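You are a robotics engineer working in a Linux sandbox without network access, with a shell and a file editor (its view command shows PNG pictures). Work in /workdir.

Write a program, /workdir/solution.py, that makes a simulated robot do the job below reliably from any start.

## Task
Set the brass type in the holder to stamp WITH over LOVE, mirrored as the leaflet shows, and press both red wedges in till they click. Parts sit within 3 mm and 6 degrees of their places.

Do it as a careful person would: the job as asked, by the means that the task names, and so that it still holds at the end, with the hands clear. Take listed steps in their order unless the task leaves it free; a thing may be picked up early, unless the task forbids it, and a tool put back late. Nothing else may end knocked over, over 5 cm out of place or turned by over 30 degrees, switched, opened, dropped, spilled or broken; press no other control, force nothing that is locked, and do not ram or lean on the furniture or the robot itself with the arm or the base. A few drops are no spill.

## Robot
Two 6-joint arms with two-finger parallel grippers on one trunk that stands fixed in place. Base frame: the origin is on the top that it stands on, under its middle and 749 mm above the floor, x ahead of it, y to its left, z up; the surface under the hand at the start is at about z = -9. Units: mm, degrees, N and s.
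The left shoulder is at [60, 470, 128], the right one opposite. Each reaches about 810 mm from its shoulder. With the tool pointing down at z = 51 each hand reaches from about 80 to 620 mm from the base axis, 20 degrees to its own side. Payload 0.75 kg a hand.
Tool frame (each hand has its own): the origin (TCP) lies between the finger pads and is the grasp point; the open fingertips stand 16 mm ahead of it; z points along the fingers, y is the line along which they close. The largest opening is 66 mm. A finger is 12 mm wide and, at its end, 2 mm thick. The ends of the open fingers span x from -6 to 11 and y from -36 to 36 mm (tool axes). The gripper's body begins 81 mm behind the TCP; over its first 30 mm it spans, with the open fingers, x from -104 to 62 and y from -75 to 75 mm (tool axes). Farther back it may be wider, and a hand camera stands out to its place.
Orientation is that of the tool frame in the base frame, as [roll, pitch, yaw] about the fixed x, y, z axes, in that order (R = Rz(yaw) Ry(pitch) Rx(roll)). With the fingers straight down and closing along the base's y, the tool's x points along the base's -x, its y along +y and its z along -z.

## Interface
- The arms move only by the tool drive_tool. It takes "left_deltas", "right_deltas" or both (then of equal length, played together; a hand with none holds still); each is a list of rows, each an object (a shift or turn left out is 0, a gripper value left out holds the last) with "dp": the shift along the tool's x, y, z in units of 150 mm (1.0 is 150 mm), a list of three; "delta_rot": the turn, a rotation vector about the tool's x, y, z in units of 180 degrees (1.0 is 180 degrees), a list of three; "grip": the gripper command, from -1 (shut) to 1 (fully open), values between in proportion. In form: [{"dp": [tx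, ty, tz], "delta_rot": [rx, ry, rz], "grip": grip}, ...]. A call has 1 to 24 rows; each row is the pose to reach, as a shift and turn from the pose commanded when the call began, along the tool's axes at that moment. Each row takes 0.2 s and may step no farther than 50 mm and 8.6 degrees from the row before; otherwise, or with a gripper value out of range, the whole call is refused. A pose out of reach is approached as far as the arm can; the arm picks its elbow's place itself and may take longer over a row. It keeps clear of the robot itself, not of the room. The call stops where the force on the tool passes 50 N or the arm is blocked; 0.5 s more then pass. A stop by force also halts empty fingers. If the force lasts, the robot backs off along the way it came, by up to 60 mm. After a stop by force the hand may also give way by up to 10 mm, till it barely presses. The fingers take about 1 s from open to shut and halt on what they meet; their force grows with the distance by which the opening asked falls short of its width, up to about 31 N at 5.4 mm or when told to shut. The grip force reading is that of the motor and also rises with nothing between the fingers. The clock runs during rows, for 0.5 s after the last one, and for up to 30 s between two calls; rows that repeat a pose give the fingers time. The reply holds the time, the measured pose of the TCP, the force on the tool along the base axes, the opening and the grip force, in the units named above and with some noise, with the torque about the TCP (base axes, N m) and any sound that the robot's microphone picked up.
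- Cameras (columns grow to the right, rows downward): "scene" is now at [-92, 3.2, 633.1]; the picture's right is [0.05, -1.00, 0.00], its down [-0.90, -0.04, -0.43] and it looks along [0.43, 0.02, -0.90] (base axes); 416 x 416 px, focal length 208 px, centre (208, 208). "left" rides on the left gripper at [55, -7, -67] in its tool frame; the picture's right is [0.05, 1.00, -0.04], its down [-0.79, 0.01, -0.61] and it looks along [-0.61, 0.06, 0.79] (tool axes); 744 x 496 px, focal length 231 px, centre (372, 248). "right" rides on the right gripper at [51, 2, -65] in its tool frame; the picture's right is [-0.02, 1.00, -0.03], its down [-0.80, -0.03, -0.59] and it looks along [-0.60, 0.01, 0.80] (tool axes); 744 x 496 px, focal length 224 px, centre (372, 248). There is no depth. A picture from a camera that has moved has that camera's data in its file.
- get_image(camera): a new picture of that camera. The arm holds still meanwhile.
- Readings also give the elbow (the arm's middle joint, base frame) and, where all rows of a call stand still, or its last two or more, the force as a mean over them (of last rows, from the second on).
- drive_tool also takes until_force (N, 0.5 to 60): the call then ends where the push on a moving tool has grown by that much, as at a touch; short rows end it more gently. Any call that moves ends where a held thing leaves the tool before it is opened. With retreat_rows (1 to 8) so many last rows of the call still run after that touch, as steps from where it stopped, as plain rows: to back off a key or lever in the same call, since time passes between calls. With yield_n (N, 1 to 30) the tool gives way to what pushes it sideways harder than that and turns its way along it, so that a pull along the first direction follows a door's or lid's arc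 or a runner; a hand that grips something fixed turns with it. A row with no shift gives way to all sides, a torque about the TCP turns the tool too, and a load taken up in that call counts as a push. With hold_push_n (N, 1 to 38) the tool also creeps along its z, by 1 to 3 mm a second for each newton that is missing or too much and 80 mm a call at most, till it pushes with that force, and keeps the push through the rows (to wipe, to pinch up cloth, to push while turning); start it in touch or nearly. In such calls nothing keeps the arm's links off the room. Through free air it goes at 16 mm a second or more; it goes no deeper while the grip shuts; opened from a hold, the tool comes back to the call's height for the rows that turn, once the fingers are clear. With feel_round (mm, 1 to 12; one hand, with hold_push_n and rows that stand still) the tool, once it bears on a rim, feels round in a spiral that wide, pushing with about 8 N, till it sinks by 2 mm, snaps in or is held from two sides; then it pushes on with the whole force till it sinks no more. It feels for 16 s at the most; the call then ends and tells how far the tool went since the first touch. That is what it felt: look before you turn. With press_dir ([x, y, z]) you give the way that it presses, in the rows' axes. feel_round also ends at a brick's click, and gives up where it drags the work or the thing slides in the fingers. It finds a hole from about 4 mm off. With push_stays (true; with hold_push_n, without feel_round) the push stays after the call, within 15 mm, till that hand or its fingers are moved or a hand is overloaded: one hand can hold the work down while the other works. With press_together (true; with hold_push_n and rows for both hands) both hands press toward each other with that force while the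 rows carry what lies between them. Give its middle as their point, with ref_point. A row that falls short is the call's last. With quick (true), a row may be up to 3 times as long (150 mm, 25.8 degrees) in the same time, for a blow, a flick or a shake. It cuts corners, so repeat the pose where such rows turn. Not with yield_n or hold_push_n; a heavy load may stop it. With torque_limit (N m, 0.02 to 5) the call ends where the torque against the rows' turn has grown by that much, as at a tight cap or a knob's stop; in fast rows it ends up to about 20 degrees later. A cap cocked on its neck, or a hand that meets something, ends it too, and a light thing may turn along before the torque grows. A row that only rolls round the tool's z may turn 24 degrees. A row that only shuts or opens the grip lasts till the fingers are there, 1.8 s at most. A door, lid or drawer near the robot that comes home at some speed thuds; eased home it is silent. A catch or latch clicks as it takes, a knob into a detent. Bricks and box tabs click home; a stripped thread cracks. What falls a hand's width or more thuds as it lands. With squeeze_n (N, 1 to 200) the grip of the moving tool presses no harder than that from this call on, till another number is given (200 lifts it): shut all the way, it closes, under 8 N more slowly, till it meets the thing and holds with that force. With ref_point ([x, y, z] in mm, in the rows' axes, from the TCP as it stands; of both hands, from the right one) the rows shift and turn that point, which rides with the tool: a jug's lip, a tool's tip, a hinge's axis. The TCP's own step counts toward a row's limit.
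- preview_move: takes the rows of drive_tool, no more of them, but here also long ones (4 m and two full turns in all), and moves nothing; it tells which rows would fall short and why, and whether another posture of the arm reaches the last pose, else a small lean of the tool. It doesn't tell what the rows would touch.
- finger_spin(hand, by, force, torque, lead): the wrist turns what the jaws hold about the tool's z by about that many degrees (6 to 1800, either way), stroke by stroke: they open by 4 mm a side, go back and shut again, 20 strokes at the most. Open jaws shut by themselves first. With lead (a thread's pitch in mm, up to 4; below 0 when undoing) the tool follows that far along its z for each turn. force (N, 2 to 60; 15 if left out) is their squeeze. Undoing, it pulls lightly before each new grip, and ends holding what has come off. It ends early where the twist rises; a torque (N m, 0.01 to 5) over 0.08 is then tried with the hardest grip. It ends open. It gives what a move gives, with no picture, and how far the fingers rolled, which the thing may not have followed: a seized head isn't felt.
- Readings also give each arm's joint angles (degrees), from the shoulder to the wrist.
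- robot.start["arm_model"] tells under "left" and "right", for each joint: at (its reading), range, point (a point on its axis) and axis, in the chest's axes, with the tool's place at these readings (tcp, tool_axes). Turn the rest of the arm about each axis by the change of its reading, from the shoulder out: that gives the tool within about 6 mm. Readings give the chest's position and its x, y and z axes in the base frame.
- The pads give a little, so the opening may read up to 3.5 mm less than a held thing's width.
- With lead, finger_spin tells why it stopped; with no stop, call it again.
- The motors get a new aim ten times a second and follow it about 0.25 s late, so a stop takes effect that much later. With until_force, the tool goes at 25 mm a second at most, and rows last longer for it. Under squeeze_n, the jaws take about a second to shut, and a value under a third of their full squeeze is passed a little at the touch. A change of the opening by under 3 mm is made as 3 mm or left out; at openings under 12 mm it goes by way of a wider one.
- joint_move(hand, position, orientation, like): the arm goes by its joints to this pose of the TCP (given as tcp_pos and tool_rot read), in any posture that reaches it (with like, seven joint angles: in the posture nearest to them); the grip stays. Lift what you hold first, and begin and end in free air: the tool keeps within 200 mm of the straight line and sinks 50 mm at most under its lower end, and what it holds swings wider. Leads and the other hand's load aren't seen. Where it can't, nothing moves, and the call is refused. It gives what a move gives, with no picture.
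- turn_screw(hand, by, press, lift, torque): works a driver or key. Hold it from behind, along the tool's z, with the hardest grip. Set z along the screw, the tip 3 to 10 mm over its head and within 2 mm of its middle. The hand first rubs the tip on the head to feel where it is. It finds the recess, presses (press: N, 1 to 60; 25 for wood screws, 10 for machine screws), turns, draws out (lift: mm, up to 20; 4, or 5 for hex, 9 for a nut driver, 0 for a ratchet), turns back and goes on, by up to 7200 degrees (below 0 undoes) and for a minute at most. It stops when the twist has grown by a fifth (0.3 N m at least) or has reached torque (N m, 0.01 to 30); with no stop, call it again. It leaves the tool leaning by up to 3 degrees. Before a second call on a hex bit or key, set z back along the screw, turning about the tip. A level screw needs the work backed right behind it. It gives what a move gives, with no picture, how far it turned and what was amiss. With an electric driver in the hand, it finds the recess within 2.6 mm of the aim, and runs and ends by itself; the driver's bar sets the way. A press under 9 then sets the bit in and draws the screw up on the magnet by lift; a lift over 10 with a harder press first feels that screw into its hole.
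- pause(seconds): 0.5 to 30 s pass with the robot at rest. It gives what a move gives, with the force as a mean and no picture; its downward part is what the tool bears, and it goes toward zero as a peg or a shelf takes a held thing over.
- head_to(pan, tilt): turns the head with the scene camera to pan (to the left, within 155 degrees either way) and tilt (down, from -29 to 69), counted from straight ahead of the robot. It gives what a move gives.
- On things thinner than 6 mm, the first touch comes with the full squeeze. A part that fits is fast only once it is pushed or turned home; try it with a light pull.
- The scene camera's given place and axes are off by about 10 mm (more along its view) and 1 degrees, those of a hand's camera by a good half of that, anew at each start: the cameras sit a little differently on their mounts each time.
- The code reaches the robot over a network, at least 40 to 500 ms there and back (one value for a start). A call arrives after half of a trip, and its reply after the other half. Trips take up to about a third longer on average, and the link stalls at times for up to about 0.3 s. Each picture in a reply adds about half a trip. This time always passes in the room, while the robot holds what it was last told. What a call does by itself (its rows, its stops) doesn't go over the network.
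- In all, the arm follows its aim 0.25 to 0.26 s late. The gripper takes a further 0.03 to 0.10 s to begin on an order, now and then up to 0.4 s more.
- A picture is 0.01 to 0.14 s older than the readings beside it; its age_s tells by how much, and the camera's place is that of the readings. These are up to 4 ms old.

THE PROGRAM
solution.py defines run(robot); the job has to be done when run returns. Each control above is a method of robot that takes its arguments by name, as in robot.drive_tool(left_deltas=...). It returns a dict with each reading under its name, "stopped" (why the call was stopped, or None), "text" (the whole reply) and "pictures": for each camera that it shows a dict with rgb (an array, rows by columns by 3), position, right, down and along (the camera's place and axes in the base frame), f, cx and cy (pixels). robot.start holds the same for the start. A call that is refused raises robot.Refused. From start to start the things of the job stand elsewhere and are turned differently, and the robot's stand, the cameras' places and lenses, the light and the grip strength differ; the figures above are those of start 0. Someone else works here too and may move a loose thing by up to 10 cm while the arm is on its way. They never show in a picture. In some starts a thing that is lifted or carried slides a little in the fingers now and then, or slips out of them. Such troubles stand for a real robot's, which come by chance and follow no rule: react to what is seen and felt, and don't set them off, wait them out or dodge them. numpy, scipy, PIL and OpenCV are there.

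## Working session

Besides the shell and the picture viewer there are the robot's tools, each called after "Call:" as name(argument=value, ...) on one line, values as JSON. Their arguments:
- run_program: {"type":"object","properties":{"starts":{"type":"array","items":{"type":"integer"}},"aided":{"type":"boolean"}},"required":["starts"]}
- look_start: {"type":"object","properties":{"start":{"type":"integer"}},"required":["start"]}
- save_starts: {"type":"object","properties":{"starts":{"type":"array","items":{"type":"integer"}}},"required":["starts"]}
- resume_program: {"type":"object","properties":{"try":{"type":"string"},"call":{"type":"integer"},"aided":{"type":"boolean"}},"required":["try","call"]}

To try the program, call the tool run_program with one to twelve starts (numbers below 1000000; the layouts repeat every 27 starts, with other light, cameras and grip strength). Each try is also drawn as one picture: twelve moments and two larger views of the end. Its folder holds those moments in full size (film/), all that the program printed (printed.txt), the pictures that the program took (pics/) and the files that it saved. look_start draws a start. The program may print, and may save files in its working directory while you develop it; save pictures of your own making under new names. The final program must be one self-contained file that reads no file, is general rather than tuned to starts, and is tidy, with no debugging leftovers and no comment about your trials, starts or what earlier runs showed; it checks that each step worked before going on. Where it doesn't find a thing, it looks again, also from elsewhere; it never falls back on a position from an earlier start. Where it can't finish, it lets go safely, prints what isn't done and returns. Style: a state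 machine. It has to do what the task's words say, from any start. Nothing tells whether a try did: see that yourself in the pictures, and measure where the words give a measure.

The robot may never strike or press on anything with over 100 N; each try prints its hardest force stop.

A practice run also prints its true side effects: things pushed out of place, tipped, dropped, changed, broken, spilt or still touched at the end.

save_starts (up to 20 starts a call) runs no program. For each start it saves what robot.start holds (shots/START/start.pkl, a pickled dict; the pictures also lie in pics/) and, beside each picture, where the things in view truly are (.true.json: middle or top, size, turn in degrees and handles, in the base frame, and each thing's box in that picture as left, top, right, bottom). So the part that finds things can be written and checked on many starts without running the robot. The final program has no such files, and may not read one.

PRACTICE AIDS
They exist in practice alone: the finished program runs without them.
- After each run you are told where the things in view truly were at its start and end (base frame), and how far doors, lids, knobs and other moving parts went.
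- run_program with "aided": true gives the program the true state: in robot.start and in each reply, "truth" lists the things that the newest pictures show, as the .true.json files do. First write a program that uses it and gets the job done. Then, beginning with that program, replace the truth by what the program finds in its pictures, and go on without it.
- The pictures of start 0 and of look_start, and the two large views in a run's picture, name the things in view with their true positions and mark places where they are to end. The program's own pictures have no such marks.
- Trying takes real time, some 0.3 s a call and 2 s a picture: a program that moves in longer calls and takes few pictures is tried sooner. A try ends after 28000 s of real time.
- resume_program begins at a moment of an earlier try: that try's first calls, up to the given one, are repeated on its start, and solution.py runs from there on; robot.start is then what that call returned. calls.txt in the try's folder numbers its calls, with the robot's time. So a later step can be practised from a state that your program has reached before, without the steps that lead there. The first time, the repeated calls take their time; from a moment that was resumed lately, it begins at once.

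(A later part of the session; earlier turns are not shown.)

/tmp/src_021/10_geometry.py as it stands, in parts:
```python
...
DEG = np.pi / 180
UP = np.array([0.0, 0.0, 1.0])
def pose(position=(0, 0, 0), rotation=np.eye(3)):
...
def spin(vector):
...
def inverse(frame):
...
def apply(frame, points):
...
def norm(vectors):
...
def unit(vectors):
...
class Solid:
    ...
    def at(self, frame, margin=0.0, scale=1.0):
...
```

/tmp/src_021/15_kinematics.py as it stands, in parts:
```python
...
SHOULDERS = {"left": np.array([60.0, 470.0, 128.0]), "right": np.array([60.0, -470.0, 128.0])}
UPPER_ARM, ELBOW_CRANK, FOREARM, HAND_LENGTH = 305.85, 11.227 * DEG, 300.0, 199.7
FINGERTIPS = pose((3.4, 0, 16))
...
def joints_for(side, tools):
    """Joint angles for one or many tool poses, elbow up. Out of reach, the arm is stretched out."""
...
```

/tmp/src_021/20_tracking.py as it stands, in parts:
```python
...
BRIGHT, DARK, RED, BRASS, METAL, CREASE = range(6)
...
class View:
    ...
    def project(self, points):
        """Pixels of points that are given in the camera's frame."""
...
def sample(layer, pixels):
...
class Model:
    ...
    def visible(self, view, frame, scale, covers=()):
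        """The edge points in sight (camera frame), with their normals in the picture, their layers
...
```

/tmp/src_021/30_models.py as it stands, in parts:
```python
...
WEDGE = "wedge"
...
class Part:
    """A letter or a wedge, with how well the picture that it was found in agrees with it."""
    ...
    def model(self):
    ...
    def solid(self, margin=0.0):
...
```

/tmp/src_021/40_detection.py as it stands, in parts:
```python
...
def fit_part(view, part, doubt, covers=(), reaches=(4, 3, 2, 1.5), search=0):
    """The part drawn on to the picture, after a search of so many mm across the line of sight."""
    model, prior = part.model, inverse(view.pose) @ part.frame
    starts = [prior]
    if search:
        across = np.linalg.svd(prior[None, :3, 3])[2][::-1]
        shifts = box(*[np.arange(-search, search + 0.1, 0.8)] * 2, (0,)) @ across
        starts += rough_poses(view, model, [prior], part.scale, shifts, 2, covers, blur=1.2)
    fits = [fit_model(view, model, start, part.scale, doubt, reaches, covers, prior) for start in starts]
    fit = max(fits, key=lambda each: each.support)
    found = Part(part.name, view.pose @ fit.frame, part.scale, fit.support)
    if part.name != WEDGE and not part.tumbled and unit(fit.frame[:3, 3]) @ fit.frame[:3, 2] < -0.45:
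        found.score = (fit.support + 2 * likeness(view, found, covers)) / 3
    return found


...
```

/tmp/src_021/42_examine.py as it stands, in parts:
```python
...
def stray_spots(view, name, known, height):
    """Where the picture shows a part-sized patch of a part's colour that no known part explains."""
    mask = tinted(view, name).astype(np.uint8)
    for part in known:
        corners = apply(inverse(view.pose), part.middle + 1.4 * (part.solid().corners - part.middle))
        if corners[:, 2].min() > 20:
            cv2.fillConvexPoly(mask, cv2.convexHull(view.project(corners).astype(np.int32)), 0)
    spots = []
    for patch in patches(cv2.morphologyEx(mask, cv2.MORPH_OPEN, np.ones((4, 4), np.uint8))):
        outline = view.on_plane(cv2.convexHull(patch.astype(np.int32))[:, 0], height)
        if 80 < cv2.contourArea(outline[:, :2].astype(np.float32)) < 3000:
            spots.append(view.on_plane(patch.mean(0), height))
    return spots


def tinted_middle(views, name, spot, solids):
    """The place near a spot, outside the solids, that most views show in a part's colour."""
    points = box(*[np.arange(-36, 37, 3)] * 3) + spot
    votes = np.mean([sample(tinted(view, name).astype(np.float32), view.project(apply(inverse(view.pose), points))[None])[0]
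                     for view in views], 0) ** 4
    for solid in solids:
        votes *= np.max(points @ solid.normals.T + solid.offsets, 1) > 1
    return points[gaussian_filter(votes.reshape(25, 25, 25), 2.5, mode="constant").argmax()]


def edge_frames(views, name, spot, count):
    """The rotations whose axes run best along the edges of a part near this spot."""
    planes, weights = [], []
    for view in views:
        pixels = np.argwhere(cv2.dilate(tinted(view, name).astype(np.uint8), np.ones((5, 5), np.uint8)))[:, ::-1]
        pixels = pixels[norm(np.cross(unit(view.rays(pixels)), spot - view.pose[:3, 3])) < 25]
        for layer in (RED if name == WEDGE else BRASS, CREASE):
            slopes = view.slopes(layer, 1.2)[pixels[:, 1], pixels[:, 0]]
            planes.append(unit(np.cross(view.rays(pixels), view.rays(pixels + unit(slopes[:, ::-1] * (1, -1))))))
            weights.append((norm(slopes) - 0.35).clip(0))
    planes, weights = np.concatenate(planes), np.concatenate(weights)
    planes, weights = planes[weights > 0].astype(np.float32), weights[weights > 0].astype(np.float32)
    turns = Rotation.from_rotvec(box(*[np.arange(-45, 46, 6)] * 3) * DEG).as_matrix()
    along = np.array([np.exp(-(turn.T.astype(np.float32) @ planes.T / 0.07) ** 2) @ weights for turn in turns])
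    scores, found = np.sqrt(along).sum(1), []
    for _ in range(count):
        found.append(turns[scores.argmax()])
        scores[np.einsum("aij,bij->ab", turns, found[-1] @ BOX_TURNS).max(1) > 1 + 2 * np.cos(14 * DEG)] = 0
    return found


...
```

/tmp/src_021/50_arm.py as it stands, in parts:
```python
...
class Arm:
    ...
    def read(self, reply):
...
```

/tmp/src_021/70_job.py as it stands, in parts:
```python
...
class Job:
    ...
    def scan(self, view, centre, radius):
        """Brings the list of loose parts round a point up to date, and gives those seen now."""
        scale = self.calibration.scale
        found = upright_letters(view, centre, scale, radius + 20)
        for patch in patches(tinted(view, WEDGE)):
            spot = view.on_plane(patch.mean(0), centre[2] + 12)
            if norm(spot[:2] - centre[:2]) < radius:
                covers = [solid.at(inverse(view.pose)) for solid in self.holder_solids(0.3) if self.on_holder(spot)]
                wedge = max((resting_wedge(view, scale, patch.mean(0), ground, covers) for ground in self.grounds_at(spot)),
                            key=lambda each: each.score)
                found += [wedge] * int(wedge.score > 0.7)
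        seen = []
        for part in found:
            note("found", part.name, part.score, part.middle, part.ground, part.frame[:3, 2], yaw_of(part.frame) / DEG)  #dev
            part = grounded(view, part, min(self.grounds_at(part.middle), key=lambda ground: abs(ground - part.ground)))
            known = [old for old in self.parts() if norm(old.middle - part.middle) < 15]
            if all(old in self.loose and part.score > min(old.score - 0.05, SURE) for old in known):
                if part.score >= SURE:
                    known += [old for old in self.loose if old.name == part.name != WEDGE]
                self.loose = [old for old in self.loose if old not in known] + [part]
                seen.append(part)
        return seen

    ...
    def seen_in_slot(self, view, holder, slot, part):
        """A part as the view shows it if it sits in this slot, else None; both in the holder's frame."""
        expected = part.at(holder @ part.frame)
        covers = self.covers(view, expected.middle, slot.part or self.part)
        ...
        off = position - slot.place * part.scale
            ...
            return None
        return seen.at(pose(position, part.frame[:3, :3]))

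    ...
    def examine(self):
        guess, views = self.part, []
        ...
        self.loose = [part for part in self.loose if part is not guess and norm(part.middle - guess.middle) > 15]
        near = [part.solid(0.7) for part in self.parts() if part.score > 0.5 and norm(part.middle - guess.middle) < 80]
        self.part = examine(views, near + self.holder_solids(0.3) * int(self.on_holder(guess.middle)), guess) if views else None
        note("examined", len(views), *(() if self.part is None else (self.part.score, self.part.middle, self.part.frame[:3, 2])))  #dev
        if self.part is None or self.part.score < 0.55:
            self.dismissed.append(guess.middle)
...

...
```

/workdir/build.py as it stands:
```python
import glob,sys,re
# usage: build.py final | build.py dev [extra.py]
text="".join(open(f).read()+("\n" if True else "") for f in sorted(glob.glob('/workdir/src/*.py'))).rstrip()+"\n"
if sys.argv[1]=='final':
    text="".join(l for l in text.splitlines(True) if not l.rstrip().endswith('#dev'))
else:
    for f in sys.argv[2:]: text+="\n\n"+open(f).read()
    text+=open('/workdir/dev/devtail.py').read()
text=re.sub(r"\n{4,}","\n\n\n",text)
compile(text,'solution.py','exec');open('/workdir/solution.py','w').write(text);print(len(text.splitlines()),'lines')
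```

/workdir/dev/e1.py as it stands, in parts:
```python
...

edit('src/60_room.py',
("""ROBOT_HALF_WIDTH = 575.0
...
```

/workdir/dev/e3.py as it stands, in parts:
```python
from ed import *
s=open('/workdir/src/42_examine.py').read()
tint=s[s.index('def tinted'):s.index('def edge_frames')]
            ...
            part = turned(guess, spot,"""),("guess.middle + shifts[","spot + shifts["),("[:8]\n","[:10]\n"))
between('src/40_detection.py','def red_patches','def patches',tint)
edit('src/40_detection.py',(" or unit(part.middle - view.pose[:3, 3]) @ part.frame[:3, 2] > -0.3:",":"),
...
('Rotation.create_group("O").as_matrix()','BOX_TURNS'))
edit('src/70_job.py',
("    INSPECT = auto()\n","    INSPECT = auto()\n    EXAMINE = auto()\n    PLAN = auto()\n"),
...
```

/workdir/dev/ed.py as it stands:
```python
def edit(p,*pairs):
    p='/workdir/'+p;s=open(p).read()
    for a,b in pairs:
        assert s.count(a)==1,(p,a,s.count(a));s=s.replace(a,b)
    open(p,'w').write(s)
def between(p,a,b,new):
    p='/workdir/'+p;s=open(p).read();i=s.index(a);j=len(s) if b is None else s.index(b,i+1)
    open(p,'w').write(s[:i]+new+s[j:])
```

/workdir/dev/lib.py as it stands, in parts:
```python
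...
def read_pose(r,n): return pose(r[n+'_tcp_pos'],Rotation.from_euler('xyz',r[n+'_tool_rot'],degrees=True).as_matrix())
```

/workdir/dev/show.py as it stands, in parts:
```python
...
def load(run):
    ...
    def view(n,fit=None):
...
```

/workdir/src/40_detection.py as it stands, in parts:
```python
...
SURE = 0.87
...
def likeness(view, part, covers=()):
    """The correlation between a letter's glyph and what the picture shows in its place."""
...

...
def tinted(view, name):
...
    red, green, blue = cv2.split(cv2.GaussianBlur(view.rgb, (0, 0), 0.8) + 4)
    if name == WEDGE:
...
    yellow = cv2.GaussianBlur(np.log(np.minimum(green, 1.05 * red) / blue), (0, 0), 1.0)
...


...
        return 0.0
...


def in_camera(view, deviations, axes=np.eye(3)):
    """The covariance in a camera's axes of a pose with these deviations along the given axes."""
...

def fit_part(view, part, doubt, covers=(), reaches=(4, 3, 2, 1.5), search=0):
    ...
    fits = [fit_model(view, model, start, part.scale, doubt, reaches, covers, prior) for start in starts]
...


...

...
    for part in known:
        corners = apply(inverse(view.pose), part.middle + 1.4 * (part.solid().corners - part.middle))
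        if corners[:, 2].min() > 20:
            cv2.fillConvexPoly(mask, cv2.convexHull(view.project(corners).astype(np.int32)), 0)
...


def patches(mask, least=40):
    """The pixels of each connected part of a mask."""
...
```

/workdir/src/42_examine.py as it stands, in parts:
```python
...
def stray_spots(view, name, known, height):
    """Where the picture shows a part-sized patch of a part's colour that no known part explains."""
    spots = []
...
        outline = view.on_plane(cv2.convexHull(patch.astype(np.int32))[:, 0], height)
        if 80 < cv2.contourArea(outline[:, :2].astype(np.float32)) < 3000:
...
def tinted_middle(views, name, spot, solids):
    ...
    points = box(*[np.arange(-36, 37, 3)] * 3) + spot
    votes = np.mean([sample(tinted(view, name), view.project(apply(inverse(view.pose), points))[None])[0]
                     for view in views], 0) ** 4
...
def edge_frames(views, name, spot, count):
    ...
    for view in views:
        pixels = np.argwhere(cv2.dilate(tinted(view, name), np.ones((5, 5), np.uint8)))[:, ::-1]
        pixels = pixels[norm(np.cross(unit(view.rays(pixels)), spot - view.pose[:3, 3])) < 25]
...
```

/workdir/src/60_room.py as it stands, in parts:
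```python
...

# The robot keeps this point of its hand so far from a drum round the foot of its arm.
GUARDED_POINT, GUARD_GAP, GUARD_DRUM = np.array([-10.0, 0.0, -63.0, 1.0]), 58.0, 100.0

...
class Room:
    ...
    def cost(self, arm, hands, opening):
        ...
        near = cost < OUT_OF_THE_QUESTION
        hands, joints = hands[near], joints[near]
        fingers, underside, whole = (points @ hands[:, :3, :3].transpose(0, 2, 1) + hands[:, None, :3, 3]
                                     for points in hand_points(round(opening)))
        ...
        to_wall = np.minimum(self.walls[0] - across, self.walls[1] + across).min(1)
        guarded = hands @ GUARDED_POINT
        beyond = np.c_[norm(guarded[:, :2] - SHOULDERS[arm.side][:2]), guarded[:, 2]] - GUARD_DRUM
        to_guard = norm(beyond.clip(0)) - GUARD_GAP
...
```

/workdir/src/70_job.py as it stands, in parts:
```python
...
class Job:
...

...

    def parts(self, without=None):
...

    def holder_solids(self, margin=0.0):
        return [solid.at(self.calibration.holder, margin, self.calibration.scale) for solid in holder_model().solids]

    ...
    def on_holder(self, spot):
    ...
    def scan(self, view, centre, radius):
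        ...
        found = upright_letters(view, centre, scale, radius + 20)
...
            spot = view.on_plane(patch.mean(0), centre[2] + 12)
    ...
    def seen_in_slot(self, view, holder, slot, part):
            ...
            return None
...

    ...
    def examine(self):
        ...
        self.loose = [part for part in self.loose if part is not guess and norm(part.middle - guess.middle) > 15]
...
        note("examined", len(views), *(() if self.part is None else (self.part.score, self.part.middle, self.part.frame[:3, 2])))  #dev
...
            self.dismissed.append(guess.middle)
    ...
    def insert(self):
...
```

View /tmp/m.png

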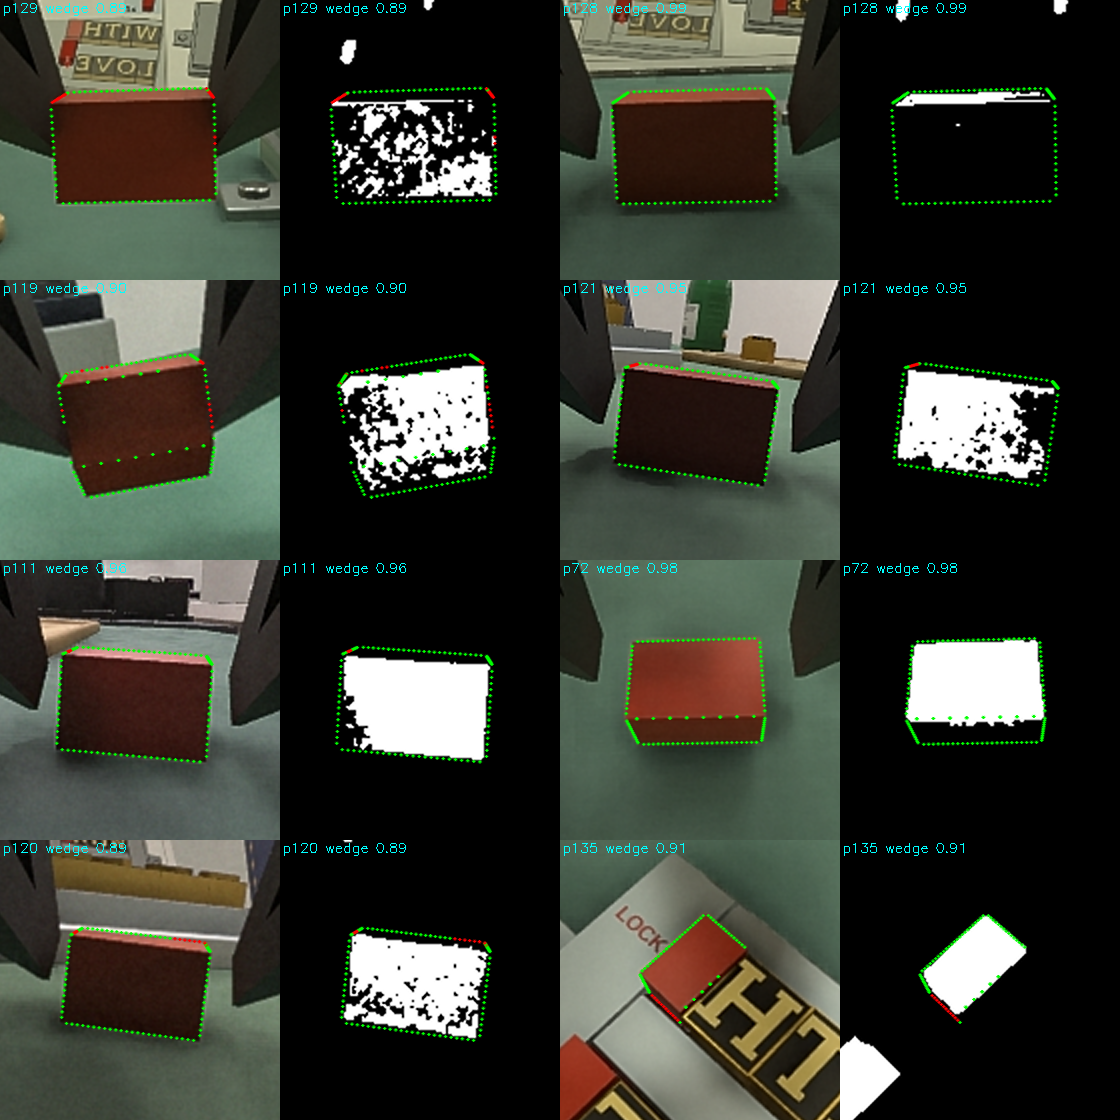

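```bash
cd /workdir && grep -n "examined" runs/022_start15/notes.txt; python3 - <<'E'
import sys; sys.path.insert(0,'dev')
from ed import *
s=open('src/40_detection.py').read()
if 'def redness' not in s:
    between('src/40_detection.py','def tinted','def patches','''def unexplained(view, name, known):
    """The pixels of each patch of a part's colour that doesn't belong to one of the known parts."""
    mask = tinted(view, name).copy()
    for part in known:
        corners = apply(inverse(view.pose), part.middle + 1.4 * (part.solid().corners - part.middle))
        if corners[:, 2].min() > 20:
            cv2.fillConvexPoly(mask, cv2.convexHull(view.project(corners).astype(np.int32)), 0)
    return patches(cv2.morphologyEx(mask, cv2.MORPH_OPEN, np.ones((4, 4), np.uint8)))


''')
    edit('src/40_detection.py',('def in_camera(','''@lru_cache(8)
def tinted(view, name):
    """1 for each pixel that has the colour of this part's sides."""
    red, green, blue = cv2.split(cv2.GaussianBlur(view.rgb, (0, 0), 0.8) + 4)
    if name == WEDGE:
        return np.uint8((red > 1.75 * green) & (red * blue > 1.25 * green ** 2) & (red > 30))
    yellow = cv2.GaussianBlur(np.log(np.minimum(green, 1.05 * red) / blue), (0, 0), 1.0)
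    return np.uint8((cv2.morphologyEx(yellow, cv2.MORPH_TOPHAT, np.ones((71, 71), np.uint8)) > 0.3) & (yellow > 0.5))


def redness(view, wedge, covers):
    """Near 1 if the picture is red just inside a wedge's outline, and not just outside it."""
    points, normals, layers, _ = wedge.model.visible(view, inverse(view.pose) @ wedge.frame, wedge.scale, covers)
    if RED not in layers:
        return 0.0
    pixels, inward = view.project(points[layers == RED])[None], 3 * normals[layers == RED]
    inside = np.mean(sample(view.layers[RED], pixels + inward) > 0)
    return min(inside / 0.65, 1) - np.mean(sample(tinted(view, WEDGE), pixels - inward))


def in_camera('''),('''    fit = max(fits, key=lambda each: each.support)
    found = Part(part.name, view.pose @ fit.frame, part.scale, fit.support)
    if part.name != WEDGE and not part.tumbled and unit(fit.frame[:3, 3]) @ fit.frame[:3, 2] < -0.45:
        found.score = (fit.support + 2 * likeness(view, found, covers)) / 3
    return found
''','''    found = [Part(part.name, view.pose @ fit.frame, part.scale, fit.support) for fit in fits]
    for each in found:
        if part.name == WEDGE:
            each.score *= redness(view, each, covers)
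        elif not part.tumbled and unit(prior[:3, 3]) @ prior[:3, 2] < -0.45:
            each.score = (each.score + 2 * likeness(view, each, covers)) / 3
    return max(found, key=lambda each: each.score)
'''))
    between('src/42_examine.py','    mask = tinted(view, name).astype(np.uint8)','        outline = view','''    spots = []
    for patch in unexplained(view, name, known):
''')
    edit('src/42_examine.py',("cv2.dilate(tinted(view, name).astype(np.uint8), ","cv2.dilate(tinted(view, name), "),("sample(tinted(view, name).astype(np.float32), ","sample(tinted(view, name), "))
    edit('src/70_job.py',('''    def parts(self, without=None):
        placed = [slot.part for slot in self.slots if slot.part not in (None, without)]
        return ([part for part in self.loose if part is not without]
                + [part.at(self.calibration.holder @ part.frame) for part in placed])
''','''    def placed(self, without=None):
        parts = [slot.part for slot in self.slots if slot.part not in (None, without)]
        return [part.at(self.calibration.holder @ part.frame) for part in parts]

    def parts(self, without=None):
        return [part for part in self.loose if part is not without] + self.placed(without)
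'''),("for patch in patches(tinted(view, WEDGE)):","for patch in unexplained(view, WEDGE, [part for part in self.placed() if part.name == WEDGE]):"),
("return seen.at(pose(position, part.frame[:3, :3]))","return Part(part.name, pose(position, part.frame[:3, :3]), part.scale)"),
('''        near = [part.solid(0.7) for part in self.parts() if part.score > 0.5 and norm(part.middle - guess.middle) < 80]
        self.part = examine(views, near + self.holder_solids(0.3) * int(self.on_holder(guess.middle)), guess) if views else None
''','''        near = [part for part in self.parts() if part.score >= SURE and norm(part.middle - guess.middle) < 80]
        solids = [part.solid(0.7) for part in near] + self.holder_solids(0.3) * int(self.on_holder(guess.middle))
        self.part = examine(views, solids, guess) if views else None
'''),("if self.part is None or self.part.score < 0.55:","if self.part is None or self.part.score < 0.55 or any(norm(part.middle - self.part.middle) < 12 for part in near):"))
E
python3 build.py dev; grep -n -B22 -A6 "out of reach" runs/022_start21/notes.txt | cut -c1-220; python3 - <<'E'
import pickle
L=pickle.load(open('/workdir/runs/022_start21/log.pkl','rb'))
for m in L:
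    if m['kind']=='call' and m['call'] in (133,134): print(m['reply']['text'][:1200])
E
```

```text
395:[308 p109 562s] examined 5 0.622 [316.22 60.33 16.06] [-0.01 0.04 1. ]
414:[328 p118 611s] examined 5 0.699 [316.5 58.76 16.93] [0. 0.98 0.18]
2059 lines
166-[123 p45 250s] at grasp [-0.72 0.04 -0.49 0.09 -0.15 0.23] 32.6
167-[124 p45 252s] closed 22.8 23.6 33.1
168-[126 p46 254s] in hand H 0.963 [ 0.1 -0. -0. 0. -0.2 0.1] 0.963 [-0.1 -0. -0. 0.1 -0.6 0.1]
169-[126 p46 254s] STATE PUT_DOWN
170-[127 p46 257s] REPLY drive_tool stopped in row 7 (right hand): the held thing left the tool; the commanded pose is now the measured one | ["right joints allow a turn about the tool's z of: [160.0, -190.0]", 'stopped 
171-[127 p46 257s] SETBACK the right arm was stopped: stopped in row 7 (right hand): the held thing left the tool; the commanded pose is now the measured one
172-[127 p46 257s] STATE RECOVER
173-[128 p46 258s] STATE CHOOSE
174-[128 p46 258s] STATE SEARCH
175-[129 p46 259s] sync right [-0. 0.61 0.31 0.03 0.04 -0.2 ] None
176-[131 p47 264s] found O 0.958 [ 177.4 -208.81 9.61] -2.53 [0. 0. 1.] 81.5
177-[131 p47 264s] found F 0.929 [ 286.06 -205.41 10.31] -1.81 [0. 0. 1.] -90.1
178-[131 p47 264s] found L 0.925 [ 192.15 -289.91 9.64] -2.5 [0. 0.01 1. ] 78.1
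179-[131 p47 264s] found H 0.915 [ 187.21 -338.29 9.07] -3.04 [0. 0. 1.] 107
180-[131 p47 264s] found wedge 0.945 [ 277.63 -342.86 9.59] -1.55 [-0.01 0.01 1. ] 147
181-[131 p47 264s] STATE CHOOSE
182-[131 p47 264s] STATE INSPECT
183-[133 p48 270s] found H 0.983 [ 186.63 -337.55 9.94] -2.36 [0.01 0.01 1. ] 107
184-[133 p48 270s] found L 0.964 [ 192.08 -290.2 10.89] -1.28 [-0. -0.01 1. ] 77.8
185-[133 p48 270s] STATE PLAN
186-[133 p48 270s] plan H right costs 1.21 1.48 0 grasp z [ 0.34 0. -0.94] to [303.61 4.42 8.81] [0. 0. 1.]
187-[133 p48 270s] STATE PICK
188:[134 p48 274s] SETBACK the right arm was stopped: out of reach
189-[134 p48 274s] STATE RECOVER
190-[136 p48 278s] STATE CHOOSE
191-[136 p48 278s] STATE INSPECT
192-[137 p48 279s] sync right [ 0.01 0.37 0.4 0.02 -0.15 -0.12] None
193-[139 p49 283s] found H 0.96 [ 186.81 -337. 9.95] -2.27 [ 0.01 -0. 1. ] 107
194-[139 p49 283s] found L 0.946 [ 193.1 -290.04 11.29] -0.801 [ 0. -0. 1.] 78.2
taken
time: 273.9
left_tcp_pos: [288.2, 452.4, 284.4]
left_tool_rot: [178.6, 0.2, 178.7]
left_force: [-0.4, 0.3, -1.0]
left_torque: [-0.11, -0.23, -0.03]
left_opening: 65.8
left_gripper_force: 0.1
left_joint angles: [5.6, -23.7, 0.0, 102.6, -1.4, 101.0, 4.0]
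left_elbow: [-5.9, 475.9, 427.0]
right_tcp_pos: [188.7, -353.7, 65.1]
right_tool_rot: [179.1, 18.9, -71.6]
right_force: [3.2, 0.7, 3.3]
right_torque: [-0.15, 0.26, 0.11]
right_opening: 35.0
right_gripper_force: 0.0
right_joint angles: [20.2, -27.8, 0.0, 151.6, 22.3, 58.5, -100.5]
right_elbow: [-21.8, -500.1, 420.9]
right hand out of reach, approached as far as the arm can: row 14 (row 14: the arm would meet the robot's body; short by 6.0 mm and 0.0 degrees)
right joints allow a turn about the tool's z of: [270.0, -70.0]
chest position: [-0.2, 0.1, 127.9]
chest axes: [[1.0, 0.0, 0.0], [0.0, 1.0, 0.0], [0.0, 0.0, 1.0]]
head pan, tilt: [0.1, 62.1]
```

```bash
cd /workdir/dev && cat > guard2.py <<'E'
from lib import *
import re,sys
rows=[]
for run in sorted(glob.glob('/workdir/runs/0[12]*')):
    try: L=pickle.load(open(run+'/log.pkl','rb'))
    except Exception: continue
    prev=None
    for m in L:
        if m['kind'] not in('call','start'): continue
        if m['kind']=='call' and m['name']=='drive_tool' and prev is not None:
            t=m['reply']['text']
            if 'out of reach' in t:
                side='left' if 'left_deltas' in m['kw'] else 'right'
                T=read_pose(prev,side);print(run,m['call'],[l for l in t.splitlines() if 'out of reach' in l])
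                for i,r in enumerate(m['kw'][side+'_deltas'],1):
                    P=T@pose(np.array(r['dp'])*150,spin(np.array(r['delta_rot'])*np.pi));g=(P@FINGERTIPS@GUARDED_POINT)
                    b=np.array([norm(g[:2]-SHOULDERS[side][:2]),g[2]])-GUARD_DRUM
                    if 'start21' in run: print('  ',i,P[:3,3],joints_for(side,P)/DEG,'gap %.1f'%(norm(b.clip(0))-GUARD_GAP))
        if 'left_tcp_pos' in m['reply']: prev=m['reply']
E
python3 guard2.py | cut -c1-260
```

```text
/workdir/runs/016_start4 113 ["left hand out of reach, approached as far as the arm can: row 10 (row 10: the arm would meet the robot's body; short by 11.0 mm and 4.0 degrees)"]
/workdir/runs/022_start21 134 ["right hand out of reach, approached as far as the arm can: row 14 (row 14: the arm would meet the robot's body; short by 6.0 mm and 0.0 degrees)"]
   1 [ 201.74 -326.77   78.42] [ 50.03 -11.63 134.45  -5.03  71.55 -13.82] gap 62.8
   2 [ 205.13 -327.52   78.18] [ 48.66 -11.6  134.34  -4.51  71.11 -16.6 ] gap 64.3
   3 [ 213.39 -329.33   77.59] [ 45.35 -11.33 133.96  -3.13  70.21 -23.4 ] gap 68.1
   4 [ 225.45 -332.02   76.72] [ 40.65 -10.82 133.37  -0.95  68.9  -33.33] gap 73.9
   5 [ 237.43 -334.74   75.84] [ 36.15 -10.15 132.72   1.41  67.68 -43.19] gap 80.0
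   6 [ 249.32 -337.48   74.93] [ 31.88  -9.36 132.04   3.93  66.53 -52.97] gap 86.3
   7 [ 252.13 -341.59   75.53] [ 28.49 -10.42 133.     6.71  65.38 -62.05] gap 84.6
   8 [ 239.4  -344.06   75.11] [ 27.05 -13.69 136.45   9.8   64.   -69.39] gap 70.9
   9 [ 226.61 -346.52   74.67] [ 25.56 -17.2  139.99  12.86  62.72 -76.81] gap 57.0
   10 [ 213.8  -348.96   74.19] [ 23.98 -20.96 143.59  15.88  61.63 -84.28] gap 42.9
   11 [ 200.98 -351.38   73.69] [ 22.3  -25.04 147.22  18.83  60.81 -91.78] gap 28.8
   12 [ 190.72 -353.28   73.25] [ 20.86 -28.57 150.14  21.11  60.39 -97.74] gap 17.6
   13 [ 187.96 -353.94   61.1 ] [  20.49  -27.03  152.02   22.26   57.66 -100.32] gap 12.8
   14 [ 187.84 -353.98   55.97] [  20.48  -26.16  152.64   22.65   56.29 -101.04] gap 12.3
   15 [ 187.84 -353.98   55.97] [  20.48  -26.16  152.64   22.65   56.29 -101.04] gap 12.3
```

```bash
cd /workdir && python3 - <<'E'
import sys; sys.path.insert(0,'dev')
from ed import *
edit('src/60_room.py',('''        guarded = hands @ GUARDED_POINT
''','''        forearm = Rotation.from_euler("ZY", np.c_[joints[:, 0], joints[:, 1] + joints[:, 2]])
        guarded = elbows + forearm.apply(FOREARM * UP + Rotation.from_euler("ZYZ", joints[:, 3:]).apply(GUARDED_POINT))
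'''),('''# The robot keeps this point of its hand so far from a drum round the foot of its arm.
GUARDED_POINT, GUARD_GAP, GUARD_DRUM = np.array([-10.0, 0.0, -63.0, 1.0]), 58.0, 100.0''','''# By its readings, the robot keeps this point ahead of its wrist so far from a drum round the foot of its arm.
GUARDED_POINT, GUARD_GAP, GUARD_DRUM = np.array([-6.6, 0.0, 152.7]), 58.0, 100.0'''),
('''        hands, joints = hands[near], joints[near]
''','''        if not near.any():
            return cost
        hands, joints = hands[near], joints[near]
'''))
E
cat >> dev/verdict.py <<'E'
    # truth at the end, if logged
    try:
        L=pickle.load(open(run+'/log.pkl','rb'));T=[m['reply']['truth'] for m in L if m['kind']=='call' and m['reply'].get('pictures') and m['reply'].get('truth')]
        if T:
            last={}
            for t in T[-3:]:
                ws=[x for x in t if 'wedge' in x['name']]
                for x in t:
                    if 'wedge' not in x['name']: last[x['name']]=x
                if len(ws)==2: last['w0'],last['w1']=sorted(ws,key=lambda x:-x['middle'][0])
            order=[['letter %s type'%c for c in 'with']+['w0'],['letter %s type'%c for c in 'love']+['w1']]
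            gaps=[np.linalg.norm(np.diff([last[n]['middle'] for n in line],axis=0),axis=1).round() for line in order]
            if max(map(max,gaps))>28: print('     TRUTH BAD',gaps)
    except Exception as e: print('     truth?',repr(e))
E
python3 dev/verdict.py 022 | grep -v SETBACK; python3 build.py dev
```

```text
022_start15 OK  [367 p129 686s] cpu 37 snaps 2 ['30.0', '27.3'] picks 12 search 0
     [336 p121 627s] REPLY drive_tool None | ["left joints allow a turn about the tool's z of: [60.0, -280.0]", 'heard: pop']
     truth? KeyError('middle')
022_start16 OK  [323 p114 615s] cpu 27.3 snaps 2 ['10.9', '8.8'] picks 11 search 1
     truth? KeyError('middle')
022_start17 OK  [332 p114 597s] cpu 26.8 snaps 2 ['20.3', '26.1'] picks 11 search 0
     truth? KeyError('middle')
022_start18 OK  [330 p113 600s] cpu 26.8 snaps 2 ['21.7', '20.4'] picks 11 search 0
     truth? KeyError('middle')
022_start19 OK  [331 p118 716s] cpu 31.2 snaps 2 ['8.5', '9.4'] picks 11 search 0
     truth? KeyError('middle')
022_start20 OK  [334 p118 644s] cpu 29.6 snaps 2 ['10.4', '12.0'] picks 11 search 0
     truth? KeyError('middle')
022_start21 OK  [376 p131 707s] cpu 33.4 snaps 2 ['8.7', '11.8'] picks 15 search 2
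     truth? KeyError('middle')
2062 lines
```

Call:
run_program(starts=[15,22,23,24,25,26,0,1], aided=true)

```text
start 15: the program ran to its end; ended at 597 s after 331 calls; force stops 0; side effects: none; picture: runs/023_start15/film.png
truly, at the start (base frame, mm): letter w type middle [335.0, 303.0, 10.0], turned -154.0 degrees; letter i type middle [378.0, -285.0, 10.0], turned 148.0 degrees; letter t type middle [283.0, -191.0, 10.0], turned -24.0 degrees; letter h type middle [262.0, 365.0, 10.0], turned 134.0 degrees; letter l type middle [324.0, 346.0, 10.0], turned -51.0 degrees; letter o type middle [260.0, 205.0, 10.0], turned -160.0 degrees; letter v type middle [290.0, -364.0, 10.0], turned 170.0 degrees; letter e type middle [299.0, -282.0, 10.0], turned -162.0 degrees; locking wedge middle [364.0, 17.0, 1.0], turned -157.0 degrees; locking wedge middle [367.0, -366.0, 9.0], turned 99.0 degrees; glue bottle middle [150.0, -220.0, 80.0], turned -131.0 degrees; letter f type middle [367.0, -206.0, 11.0], turned -88.0 degrees; letter n type middle [325.0, 214.0, 11.0], turned -95.0 degrees; letter a type middle [244.0, 294.0, 11.0], turned -95.0 degrees; wooden type tray middle [326.0, -281.0, -1.0], turned -88.0 degrees; wooden type tray middle [288.0, 291.0, -1.0], turned -95.0 degrees
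truly, at the end (base frame, mm): letter w type middle [316.0, -16.0, 16.0], turned -91.0 degrees; letter i type middle [316.0, 4.0, 16.0], turned 89.0 degrees; letter t type middle [316.0, 19.0, 16.0], turned -91.0 degrees; letter h type middle [317.0, 40.0, 16.0], turned 89.0 degrees; letter l type middle [270.0, -20.0, 16.0], turned -91.0 degrees; letter o type middle [271.0, 0.0, 16.0], turned 89.0 degrees; letter v type middle [271.0, 22.0, 16.0], turned -91.0 degrees; letter e type middle [272.0, 43.0, 16.0], turned -91.0 degrees; locking wedge middle [272.0, 60.0, 15.0], turned 88.0 degrees; locking wedge middle [317.0, 59.0, 15.0], turned -91.0 degrees; letter a type middle [244.0, 294.0, 11.0], turned -95.0 degrees; wooden type tray middle [288.0, 291.0, -1.0], turned -95.0 degrees; wooden type tray middle [326.0, -281.0, -1.0], turned -88.0 degrees; glue bottle middle [150.0, -220.0, 80.0], turned -131.0 degrees; letter n type middle [325.0, 214.0, 11.0], turned -95.0 degrees; framed proof middle [517.0, -329.0, 44.0], turned -91.0 degrees
[331 p114 596s] cpu 30.4

start 22: the program ran to its end; ended at 635 s after 335 calls; force stops 0; side effects: none; picture: runs/023_start22/film.png
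truly, at the start (base frame, mm): letter w type middle [336.0, 324.0, 10.0], turned 16.0 degrees; letter i type middle [296.0, -235.0, 10.0], turned 105.0 degrees; letter t type middle [219.0, -236.0, 10.0], turned 39.0 degrees; letter h type middle [167.0, -175.0, 10.0], turned -17.0 degrees; letter l type middle [233.0, 254.0, 10.0], turned -95.0 degrees; letter o type middle [206.0, 355.0, 10.0], turned 76.0 degrees; letter v type middle [193.0, -323.0, 10.0], turned -83.0 degrees; letter e type middle [295.0, -288.0, 10.0], turned -103.0 degrees; locking wedge middle [431.0, -152.0, 1.0], turned 40.0 degrees; locking wedge middle [306.0, 369.0, 9.0], turned -23.0 degrees; letter f type middle [275.0, -153.0, 10.0], turned -79.0 degrees; wooden type tray middle [245.0, -231.0, -2.0], turned -79.0 degrees; letter n type middle [334.0, 254.0, 9.0], turned -80.0 degrees; letter a type middle [235.0, 309.0, 10.0], turned -80.0 degrees; wooden type tray middle [279.0, 316.0, -2.0], turned -80.0 degrees; type setting leaflet middle [584.0, -6.0, 126.0], turned -89.0 degrees
truly, at the end (base frame, mm): letter w type middle [332.0, 5.0, 17.0], turned -89.0 degrees; letter i type middle [332.0, 25.0, 17.0], turned 91.0 degrees; letter t type middle [331.0, 41.0, 17.0], turned -89.0 degrees; letter h type middle [331.0, 63.0, 17.0], turned -89.0 degrees; letter l type middle [285.0, -2.0, 17.0], turned -89.0 degrees; letter o type middle [285.0, 19.0, 17.0], turned 91.0 degrees; letter v type middle [284.0, 42.0, 17.0], turned -89.0 degrees; letter e type middle [283.0, 64.0, 17.0], turned -89.0 degrees; locking wedge middle [283.0, 82.0, 16.0], turned 91.0 degrees; locking wedge middle [331.0, 83.0, 16.0], turned -88.0 degrees; glue bottle middle [356.0, 545.0, 80.0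], turned -84.0 degrees; letter a type middle [235.0, 309.0, 10.0], turned -80.0 degrees; wooden type tray middle [279.0, 316.0, -2.0], turned -80.0 degrees; glue remover bottle middle [527.0, 341.0, 106.0], turned 158.0 degrees; letter n type middle [334.0, 254.0, 10.0], turned -80.0 degrees; wooden type tray middle [245.0, -231.0, -2.0], turned -79.0 degrees
[335 p118 634s] cpu 30.1

start 23: the program ran to its end; ended at 737 s after 401 calls; force stops 0; side effects: none; picture: runs/023_start23/film.png
truly, at the start (base frame, mm): letter w type middle [332.0, 305.0, 15.0], turned -107.0 degrees; letter i type middle [334.0, -284.0, 15.0], turned -77.0 degrees; letter t type middle [344.0, -327.0, 15.0], turned -80.0 degrees; letter h type middle [233.0, 356.0, 15.0], turned -93.0 degrees; letter l type middle [272.0, -281.0, 15.0], turned 168.0 degrees; letter o type middle [264.0, -383.0, 15.0], turned 35.0 degrees; letter v type middle [247.0, -208.0, 15.0], turned -25.0 degrees; letter e type middle [201.0, 238.0, 15.0], turned 43.0 degrees; locking wedge middle [238.0, 12.0, 7.0], turned 136.0 degrees; locking wedge middle [317.0, 354.0, 15.0], turned 41.0 degrees; type setting leaflet middle [568.0, 42.0, 139.0], turned -92.0 degrees; letter n type middle [316.0, 228.0, 16.0], turned -87.0 degrees; wooden type tray middle [301.0, -274.0, 4.0], turned -76.0 degrees; letter f type middle [327.0, -189.0, 16.0], turned -76.0 degrees; wooden type tray middle [267.0, 302.0, 4.0], turned -87.0 degrees; letter a type middle [222.0, 300.0, 15.0], turned -87.0 degrees
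truly, at the end (base frame, mm): letter w type middle [373.0, -22.0, 22.0], turned -90.0 degrees; letter i type middle [373.0, -2.0, 22.0], turned 90.0 degrees; letter t type middle [373.0, 13.0, 22.0], turned -90.0 degrees; letter h type middle [373.0, 33.0, 22.0], turned -90.0 degrees; letter l type middle [328.0, -27.0, 22.0], turned -90.0 degrees; letter o type middle [328.0, -8.0, 22.0], turned 90.0 degrees; letter v type middle [328.0, 15.0, 22.0], turned -90.0 degrees; letter e type middle [328.0, 35.0, 22.0], turned -90.0 degrees; locking wedge middle [328.0, 52.0, 21.0], turned 91.0 degrees; locking wedge middle [373.0, 52.0, 21.0], turned 90.0 degrees; glue bottle middle [352.0, 503.0, 86.0], turned 133.0 degrees; letter a type middle [222.0, 300.0, 15.0], turned -87.0 degrees; wooden type tray middle [267.0, 302.0, 4.0], turned -87.0 degrees; wooden type tray middle [301.0, -274.0, 4.0], turned -76.0 degrees; letter n type middle [316.0, 228.0, 16.0], turned -87.0 degrees; letter f type middle [327.0, -189.0, 16.0], turned -76.0 degrees
CLEAR_VIEW: the left arm was stopped: out of reach
[401 p137 737s] cpu 37.6

start 24: the program ran to its end; ended at 647 s after 344 calls; force stops 0; side effects: none; picture: runs/023_start24/film.png
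truly, at the start (base frame, mm): letter w type middle [340.0, 375.0, 15.0], turned 88.0 degrees; letter i type middle [361.0, -163.0, 15.0], turned -82.0 degrees; letter t type middle [338.0, 473.0, 15.0], turned -154.0 degrees; letter h type middle [258.0, -127.0, 15.0], turned 139.0 degrees; letter l type middle [262.0, -203.0, 15.0], turned -16.0 degrees; letter o type middle [245.0, 473.0, 15.0], turned -175.0 degrees; letter v type middle [283.0, -295.0, 15.0], turned -62.0 degrees; letter e type middle [215.0, 331.0, 15.0], turned 114.0 degrees; locking wedge middle [168.0, 207.0, 6.0], turned 110.0 degrees; locking wedge middle [365.0, -273.0, 14.0], turned 94.0 degrees; letter f type middle [333.0, -114.0, 14.0], turned -74.0 degrees; type setting leaflet middle [545.0, 60.0, 138.0], turned -85.0 degrees; wooden type tray middle [308.0, -200.0, 2.0], turned -74.0 degrees; letter n type middle [313.0, 314.0, 15.0], turned -94.0 degrees; letter a type middle [225.0, 397.0, 14.0], turned -94.0 degrees; wooden type tray middle [272.0, 393.0, 2.0], turned -94.0 degrees
truly, at the end (base frame, mm): letter w type middle [312.0, 30.0, 22.0], turned -88.0 degrees; letter i type middle [311.0, 52.0, 22.0], turned 92.0 degrees; letter t type middle [311.0, 68.0, 22.0], turned -88.0 degrees; letter h type middle [310.0, 91.0, 22.0], turned -88.0 degrees; letter l type middle [262.0, 23.0, 22.0], turned -88.0 degrees; letter o type middle [261.0, 45.0, 22.0], turned 92.0 degrees; letter v type middle [260.0, 69.0, 22.0], turned -88.0 degrees; letter e type middle [260.0, 92.0, 22.0], turned -88.0 degrees; locking wedge middle [260.0, 111.0, 21.0], turned -90.0 degrees; locking wedge middle [310.0, 112.0, 21.0], turned -88.0 degrees; glue bottle middle [390.0, 599.0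, 84.0], turned 25.0 degrees; letter a type middle [225.0, 397.0, 14.0], turned -94.0 degrees; glue bottle middle [479.0, -391.0, 84.0], turned 158.0 degrees; wooden type tray middle [272.0, 393.0, 2.0], turned -94.0 degrees; letter n type middle [313.0, 314.0, 15.0], turned -94.0 degrees; glue remover bottle middle [513.0, 518.0, 110.0], turned 137.0 degrees
[344 p113 647s] cpu 26.9

start 25: the program ran to its end; ended at 1015 s after 428 calls; force stops 0; side effects: none; picture: runs/023_start25/film.png
truly, at the start (base frame, mm): letter w type middle [352.0, 383.0, 9.0], turned 119.0 degrees; letter i type middle [277.0, -180.0, 9.0], turned -68.0 degrees; letter t type middle [359.0, -260.0, 9.0], turned 66.0 degrees; letter h type middle [152.0, -190.0, 9.0], turned -101.0 degrees; letter l type middle [311.0, 476.0, 9.0], turned 98.0 degrees; letter o type middle [233.0, 465.0, 9.0], turned -75.0 degrees; letter v type middle [286.0, -294.0, 9.0], turned 138.0 degrees; letter e type middle [263.0, 314.0, 9.0], turned 28.0 degrees; locking wedge middle [407.0, -14.0, 0.0], turned -9.0 degrees; locking wedge middle [236.0, -216.0, 8.0], turned 134.0 degrees; letter f type middle [251.0, -125.0, 9.0], turned -52.0 degrees; letter n type middle [349.0, 313.0, 10.0], turned -81.0 degrees; wooden type tray middle [265.0, -216.0, -3.0], turned -52.0 degrees; type setting leaflet middle [583.0, 99.0, 119.0], turned -85.0 degrees; wooden type tray middle [292.0, 385.0, -3.0], turned -81.0 degrees; letter a type middle [247.0, 378.0, 9.0], turned -81.0 degrees
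truly, at the end (base frame, mm): letter w type middle [340.0, 63.0, 15.0], turned -83.0 degrees; letter i type middle [338.0, 83.0, 15.0], turned -83.0 degrees; letter t type middle [335.0, 98.0, 15.0], turned -83.0 degrees; letter h type middle [333.0, 118.0, 15.0], turned -83.0 degrees; letter l type middle [295.0, 52.0, 15.0], turned -83.0 degrees; letter o type middle [293.0, 72.0, 15.0], turned -83.0 degrees; letter v type middle [290.0, 95.0, 15.0], turned -83.0 degrees; letter e type middle [287.0, 115.0, 15.0], turned -83.0 degrees; locking wedge middle [285.0, 132.0, 14.0], turned 99.0 degrees; locking wedge middle [331.0, 138.0, 14.0], turned 98.0 degrees; letter a type middle [247.0, 378.0, 9.0], turned -81.0 degrees; wooden type tray middle [292.0, 385.0, -3.0], turned -81.0 degrees; letter n type middle [349.0, 313.0, 10.0], turned -81.0 degrees; wooden type tray middle [265.0, -216.0, -3.0], turned -52.0 degrees; letter f type middle [251.0, -125.0, 9.0], turned -52.0 degrees
INSERT: the left arm was stopped: stopped in row 13 (left hand): the held thing left the tool; the commanded pose is now the measured one
PICK: the left arm was stopped: stopped in row 8 (left hand): the held thing left the tool; the commanded pose is now the measured one
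[428 p150 1015s] cpu 47.4

start 26: the program ran to its end; ended at 636 s after 335 calls; force stops 0; side effects: none; picture: runs/023_start26/film.png
truly, at the start (base frame, mm): letter w type middle [325.0, 341.0, 7.0], turned -50.0 degrees; letter i type middle [327.0, -263.0, 7.0], turned -153.0 degrees; letter t type middle [256.0, 256.0, 7.0], turned 2.0 degrees; letter h type middle [267.0, -326.0, 7.0], turned -166.0 degrees; letter l type middle [266.0, -247.0, 7.0], turned 133.0 degrees; letter o type middle [248.0, 451.0, 7.0], turned 5.0 degrees; letter v type middle [246.0, -196.0, 7.0], turned -63.0 degrees; letter e type middle [346.0, 429.0, 7.0], turned -165.0 degrees; locking wedge middle [178.0, 179.0, -2.0], turned -151.0 degrees; locking wedge middle [345.0, -339.0, 6.0], turned 85.0 degrees; letter f type middle [327.0, -168.0, 7.0], turned -79.0 degrees; type setting leaflet middle [547.0, 69.0, 132.0], turned -85.0 degrees; wooden type tray middle [300.0, -255.0, -5.0], turned -79.0 degrees; letter n type middle [332.0, 278.0, 7.0], turned -94.0 degrees; letter a type middle [253.0, 364.0, 8.0], turned -94.0 degrees; wooden type tray middle [295.0, 361.0, -5.0], turned -94.0 degrees
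truly, at the end (base frame, mm): letter w type middle [334.0, -8.0, 14.0], turned -89.0 degrees; letter i type middle [334.0, 12.0, 14.0], turned -89.0 degrees; letter t type middle [334.0, 28.0, 14.0], turned -89.0 degrees; letter h type middle [333.0, 49.0, 14.0], turned 91.0 degrees; letter l type middle [287.0, -14.0, 14.0], turned -89.0 degrees; letter o type middle [287.0, 6.0, 14.0], turned -89.0 degrees; letter v type middle [287.0, 29.0, 14.0], turned -89.0 degrees; letter e type middle [287.0, 50.0, 14.0], turned -89.0 degrees; locking wedge middle [287.0, 68.0, 13.0], turned 93.0 degrees; locking wedge middle [333.0, 69.0, 13.0], turned -88.0 degrees; letter a type middle [253.0, 364.0, 8.0], turned -94.0 degrees; glue remover bottle middle [489.0, -421.0, 103.0], turned 143.0 degrees; wooden type tray middle [295.0, 361.0, -5.0], turned -94.0 degrees; letter n type middle [332.0, 278.0, 7.0], turned -94.0 degrees; wooden type tray middle [300.0, -255.0, -5.0], turned -79.0 degrees; letter f type middle [327.0, -168.0, 7.0], turned -79.0 degrees
[335 p112 636s] cpu 28.7

start 0: the program ran to its end; ended at 657 s after 329 calls; force stops 0; side effects: none; picture: runs/023_start0/film.png
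truly, at the start (base frame, mm): letter w type middle [339.0, 341.0, 8.0], turned 14.0 degrees; letter i type middle [338.0, -258.0, 8.0], turned -118.0 degrees; letter t type middle [250.0, 419.0, 8.0], turned 175.0 degrees; letter h type middle [248.0, -228.0, 8.0], turned 98.0 degrees; letter l type middle [269.0, -291.0, 8.0], turned 153.0 degrees; letter o type middle [269.0, -361.0, 8.0], turned -166.0 degrees; letter v type middle [233.0, 279.0, 8.0], turned 35.0 degrees; letter e type middle [373.0, -330.0, 8.0], turned -100.0 degrees; locking wedge middle [443.0, 82.0, -1.0], turned -25.0 degrees; locking wedge middle [341.0, 411.0, 7.0], turned -95.0 degrees; glue remover bottle middle [502.0, 401.0, 104.0], turned 125.0 degrees; letter n type middle [315.0, 266.0, 7.0], turned -93.0 degrees; wooden type tray middle [270.0, 342.0, -5.0], turned -93.0 degrees; wooden type tray middle [311.0, -278.0, -5.0], turned -80.0 degrees; letter a type middle [222.0, 344.0, 7.0], turned -93.0 degrees; letter f type middle [346.0, -198.0, 8.0], turned -80.0 degrees
truly, at the end (base frame, mm): letter w type middle [348.0, -8.0, 16.0], turned -89.0 degrees; letter i type middle [348.0, 14.0, 16.0], turned -89.0 degrees; letter t type middle [348.0, 30.0, 16.0], turned -89.0 degrees; letter h type middle [347.0, 53.0, 16.0], turned -89.0 degrees; letter l type middle [298.0, -15.0, 16.0], turned -89.0 degrees; letter o type middle [298.0, 7.0, 16.0], turned -89.0 degrees; letter v type middle [298.0, 32.0, 16.0], turned -89.0 degrees; letter e type middle [297.0, 55.0, 16.0], turned -89.0 degrees; locking wedge middle [297.0, 73.0, 15.0], turned 92.0 degrees; locking wedge middle [347.0, 74.0, 15.0], turned -90.0 degrees; glue remover bottle middle [502.0, 401.0,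 104.0], turned 125.0 degrees; letter a type middle [222.0, 344.0, 7.0], turned -93.0 degrees; wooden type tray middle [270.0, 342.0, -5.0], turned -93.0 degrees; letter n type middle [315.0, 266.0, 7.0], turned -93.0 degrees; wooden type tray middle [311.0, -278.0, -5.0], turned -80.0 degrees; letter f type middle [346.0, -198.0, 8.0], turned -80.0 degrees
[329 p113 657s] cpu 27.8

start 1: the program ran to its end; ended at 868 s after 417 calls; force stops 0; side effects: none; picture: runs/023_start1/film.png
truly, at the start (base frame, mm): letter w type middle [361.0, 318.0, 9.0], turned -39.0 degrees; letter i type middle [384.0, -257.0, 9.0], turned 13.0 degrees; letter t type middle [224.0, -243.0, 9.0], turned 58.0 degrees; letter h type middle [360.0, -389.0, 9.0], turned -25.0 degrees; letter l type middle [284.0, -298.0, 9.0], turned 80.0 degrees; letter o type middle [275.0, 412.0, 9.0], turned -126.0 degrees; letter v type middle [282.0, 229.0, 9.0], turned -11.0 degrees; letter e type middle [410.0, -305.0, 9.0], turned 36.0 degrees; locking wedge middle [430.0, 17.0, 0.0], turned 62.0 degrees; locking wedge middle [324.0, 415.0, 8.0], turned 83.0 degrees; letter f type middle [316.0, -203.0, 9.0], turned -53.0 degrees; wooden type tray middle [330.0, -294.0, -4.0], turned -53.0 degrees; letter n type middle [358.0, 256.0, 9.0], turned -82.0 degrees; letter a type middle [262.0, 324.0, 8.0], turned -82.0 degrees; wooden type tray middle [304.0, 330.0, -4.0], turned -82.0 degrees; type setting leaflet middle [589.0, 131.0, 116.0], turned -83.0 degrees
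truly, at the end (base frame, mm): letter w type middle [362.0, -2.0, 16.0], turned -84.0 degrees; letter i type middle [361.0, 20.0, 16.0], turned -84.0 degrees; letter t type middle [358.0, 37.0, 16.0], turned -84.0 degrees; letter h type middle [356.0, 60.0, 16.0], turned 95.0 degrees; letter l type middle [313.0, -12.0, 16.0], turned -84.0 degrees; letter o type middle [311.0, 9.0, 16.0], turned 95.0 degrees; letter v type middle [308.0, 35.0, 16.0], turned -84.0 degrees; letter e type middle [306.0, 57.0, 16.0], turned -84.0 degrees; locking wedge middle [304.0, 76.0, 15.0], turned 96.0 degrees; locking wedge middle [354.0, 81.0, 15.0], turned 97.0 degrees; letter a type middle [262.0, 324.0, 8.0], turned -82.0 degrees; wooden type tray middle [304.0, 330.0, -4.0], turned -82.0 degrees; glue bottle middle [526.0, 449.0, 78.0], turned -126.0 degrees; wooden type tray middle [330.0, -294.0, -4.0], turned -53.0 degrees; glue remover bottle middle [553.0, -455.0, 104.0], turned -100.0 degrees; letter n type middle [360.0, 238.0, 9.0], turned -96.0 degrees
INSERT: the left arm was stopped: stopped in row 9 (left hand): the held thing left the tool; the commanded pose is now the measured one
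[417 p151 868s] cpu 47.7
```

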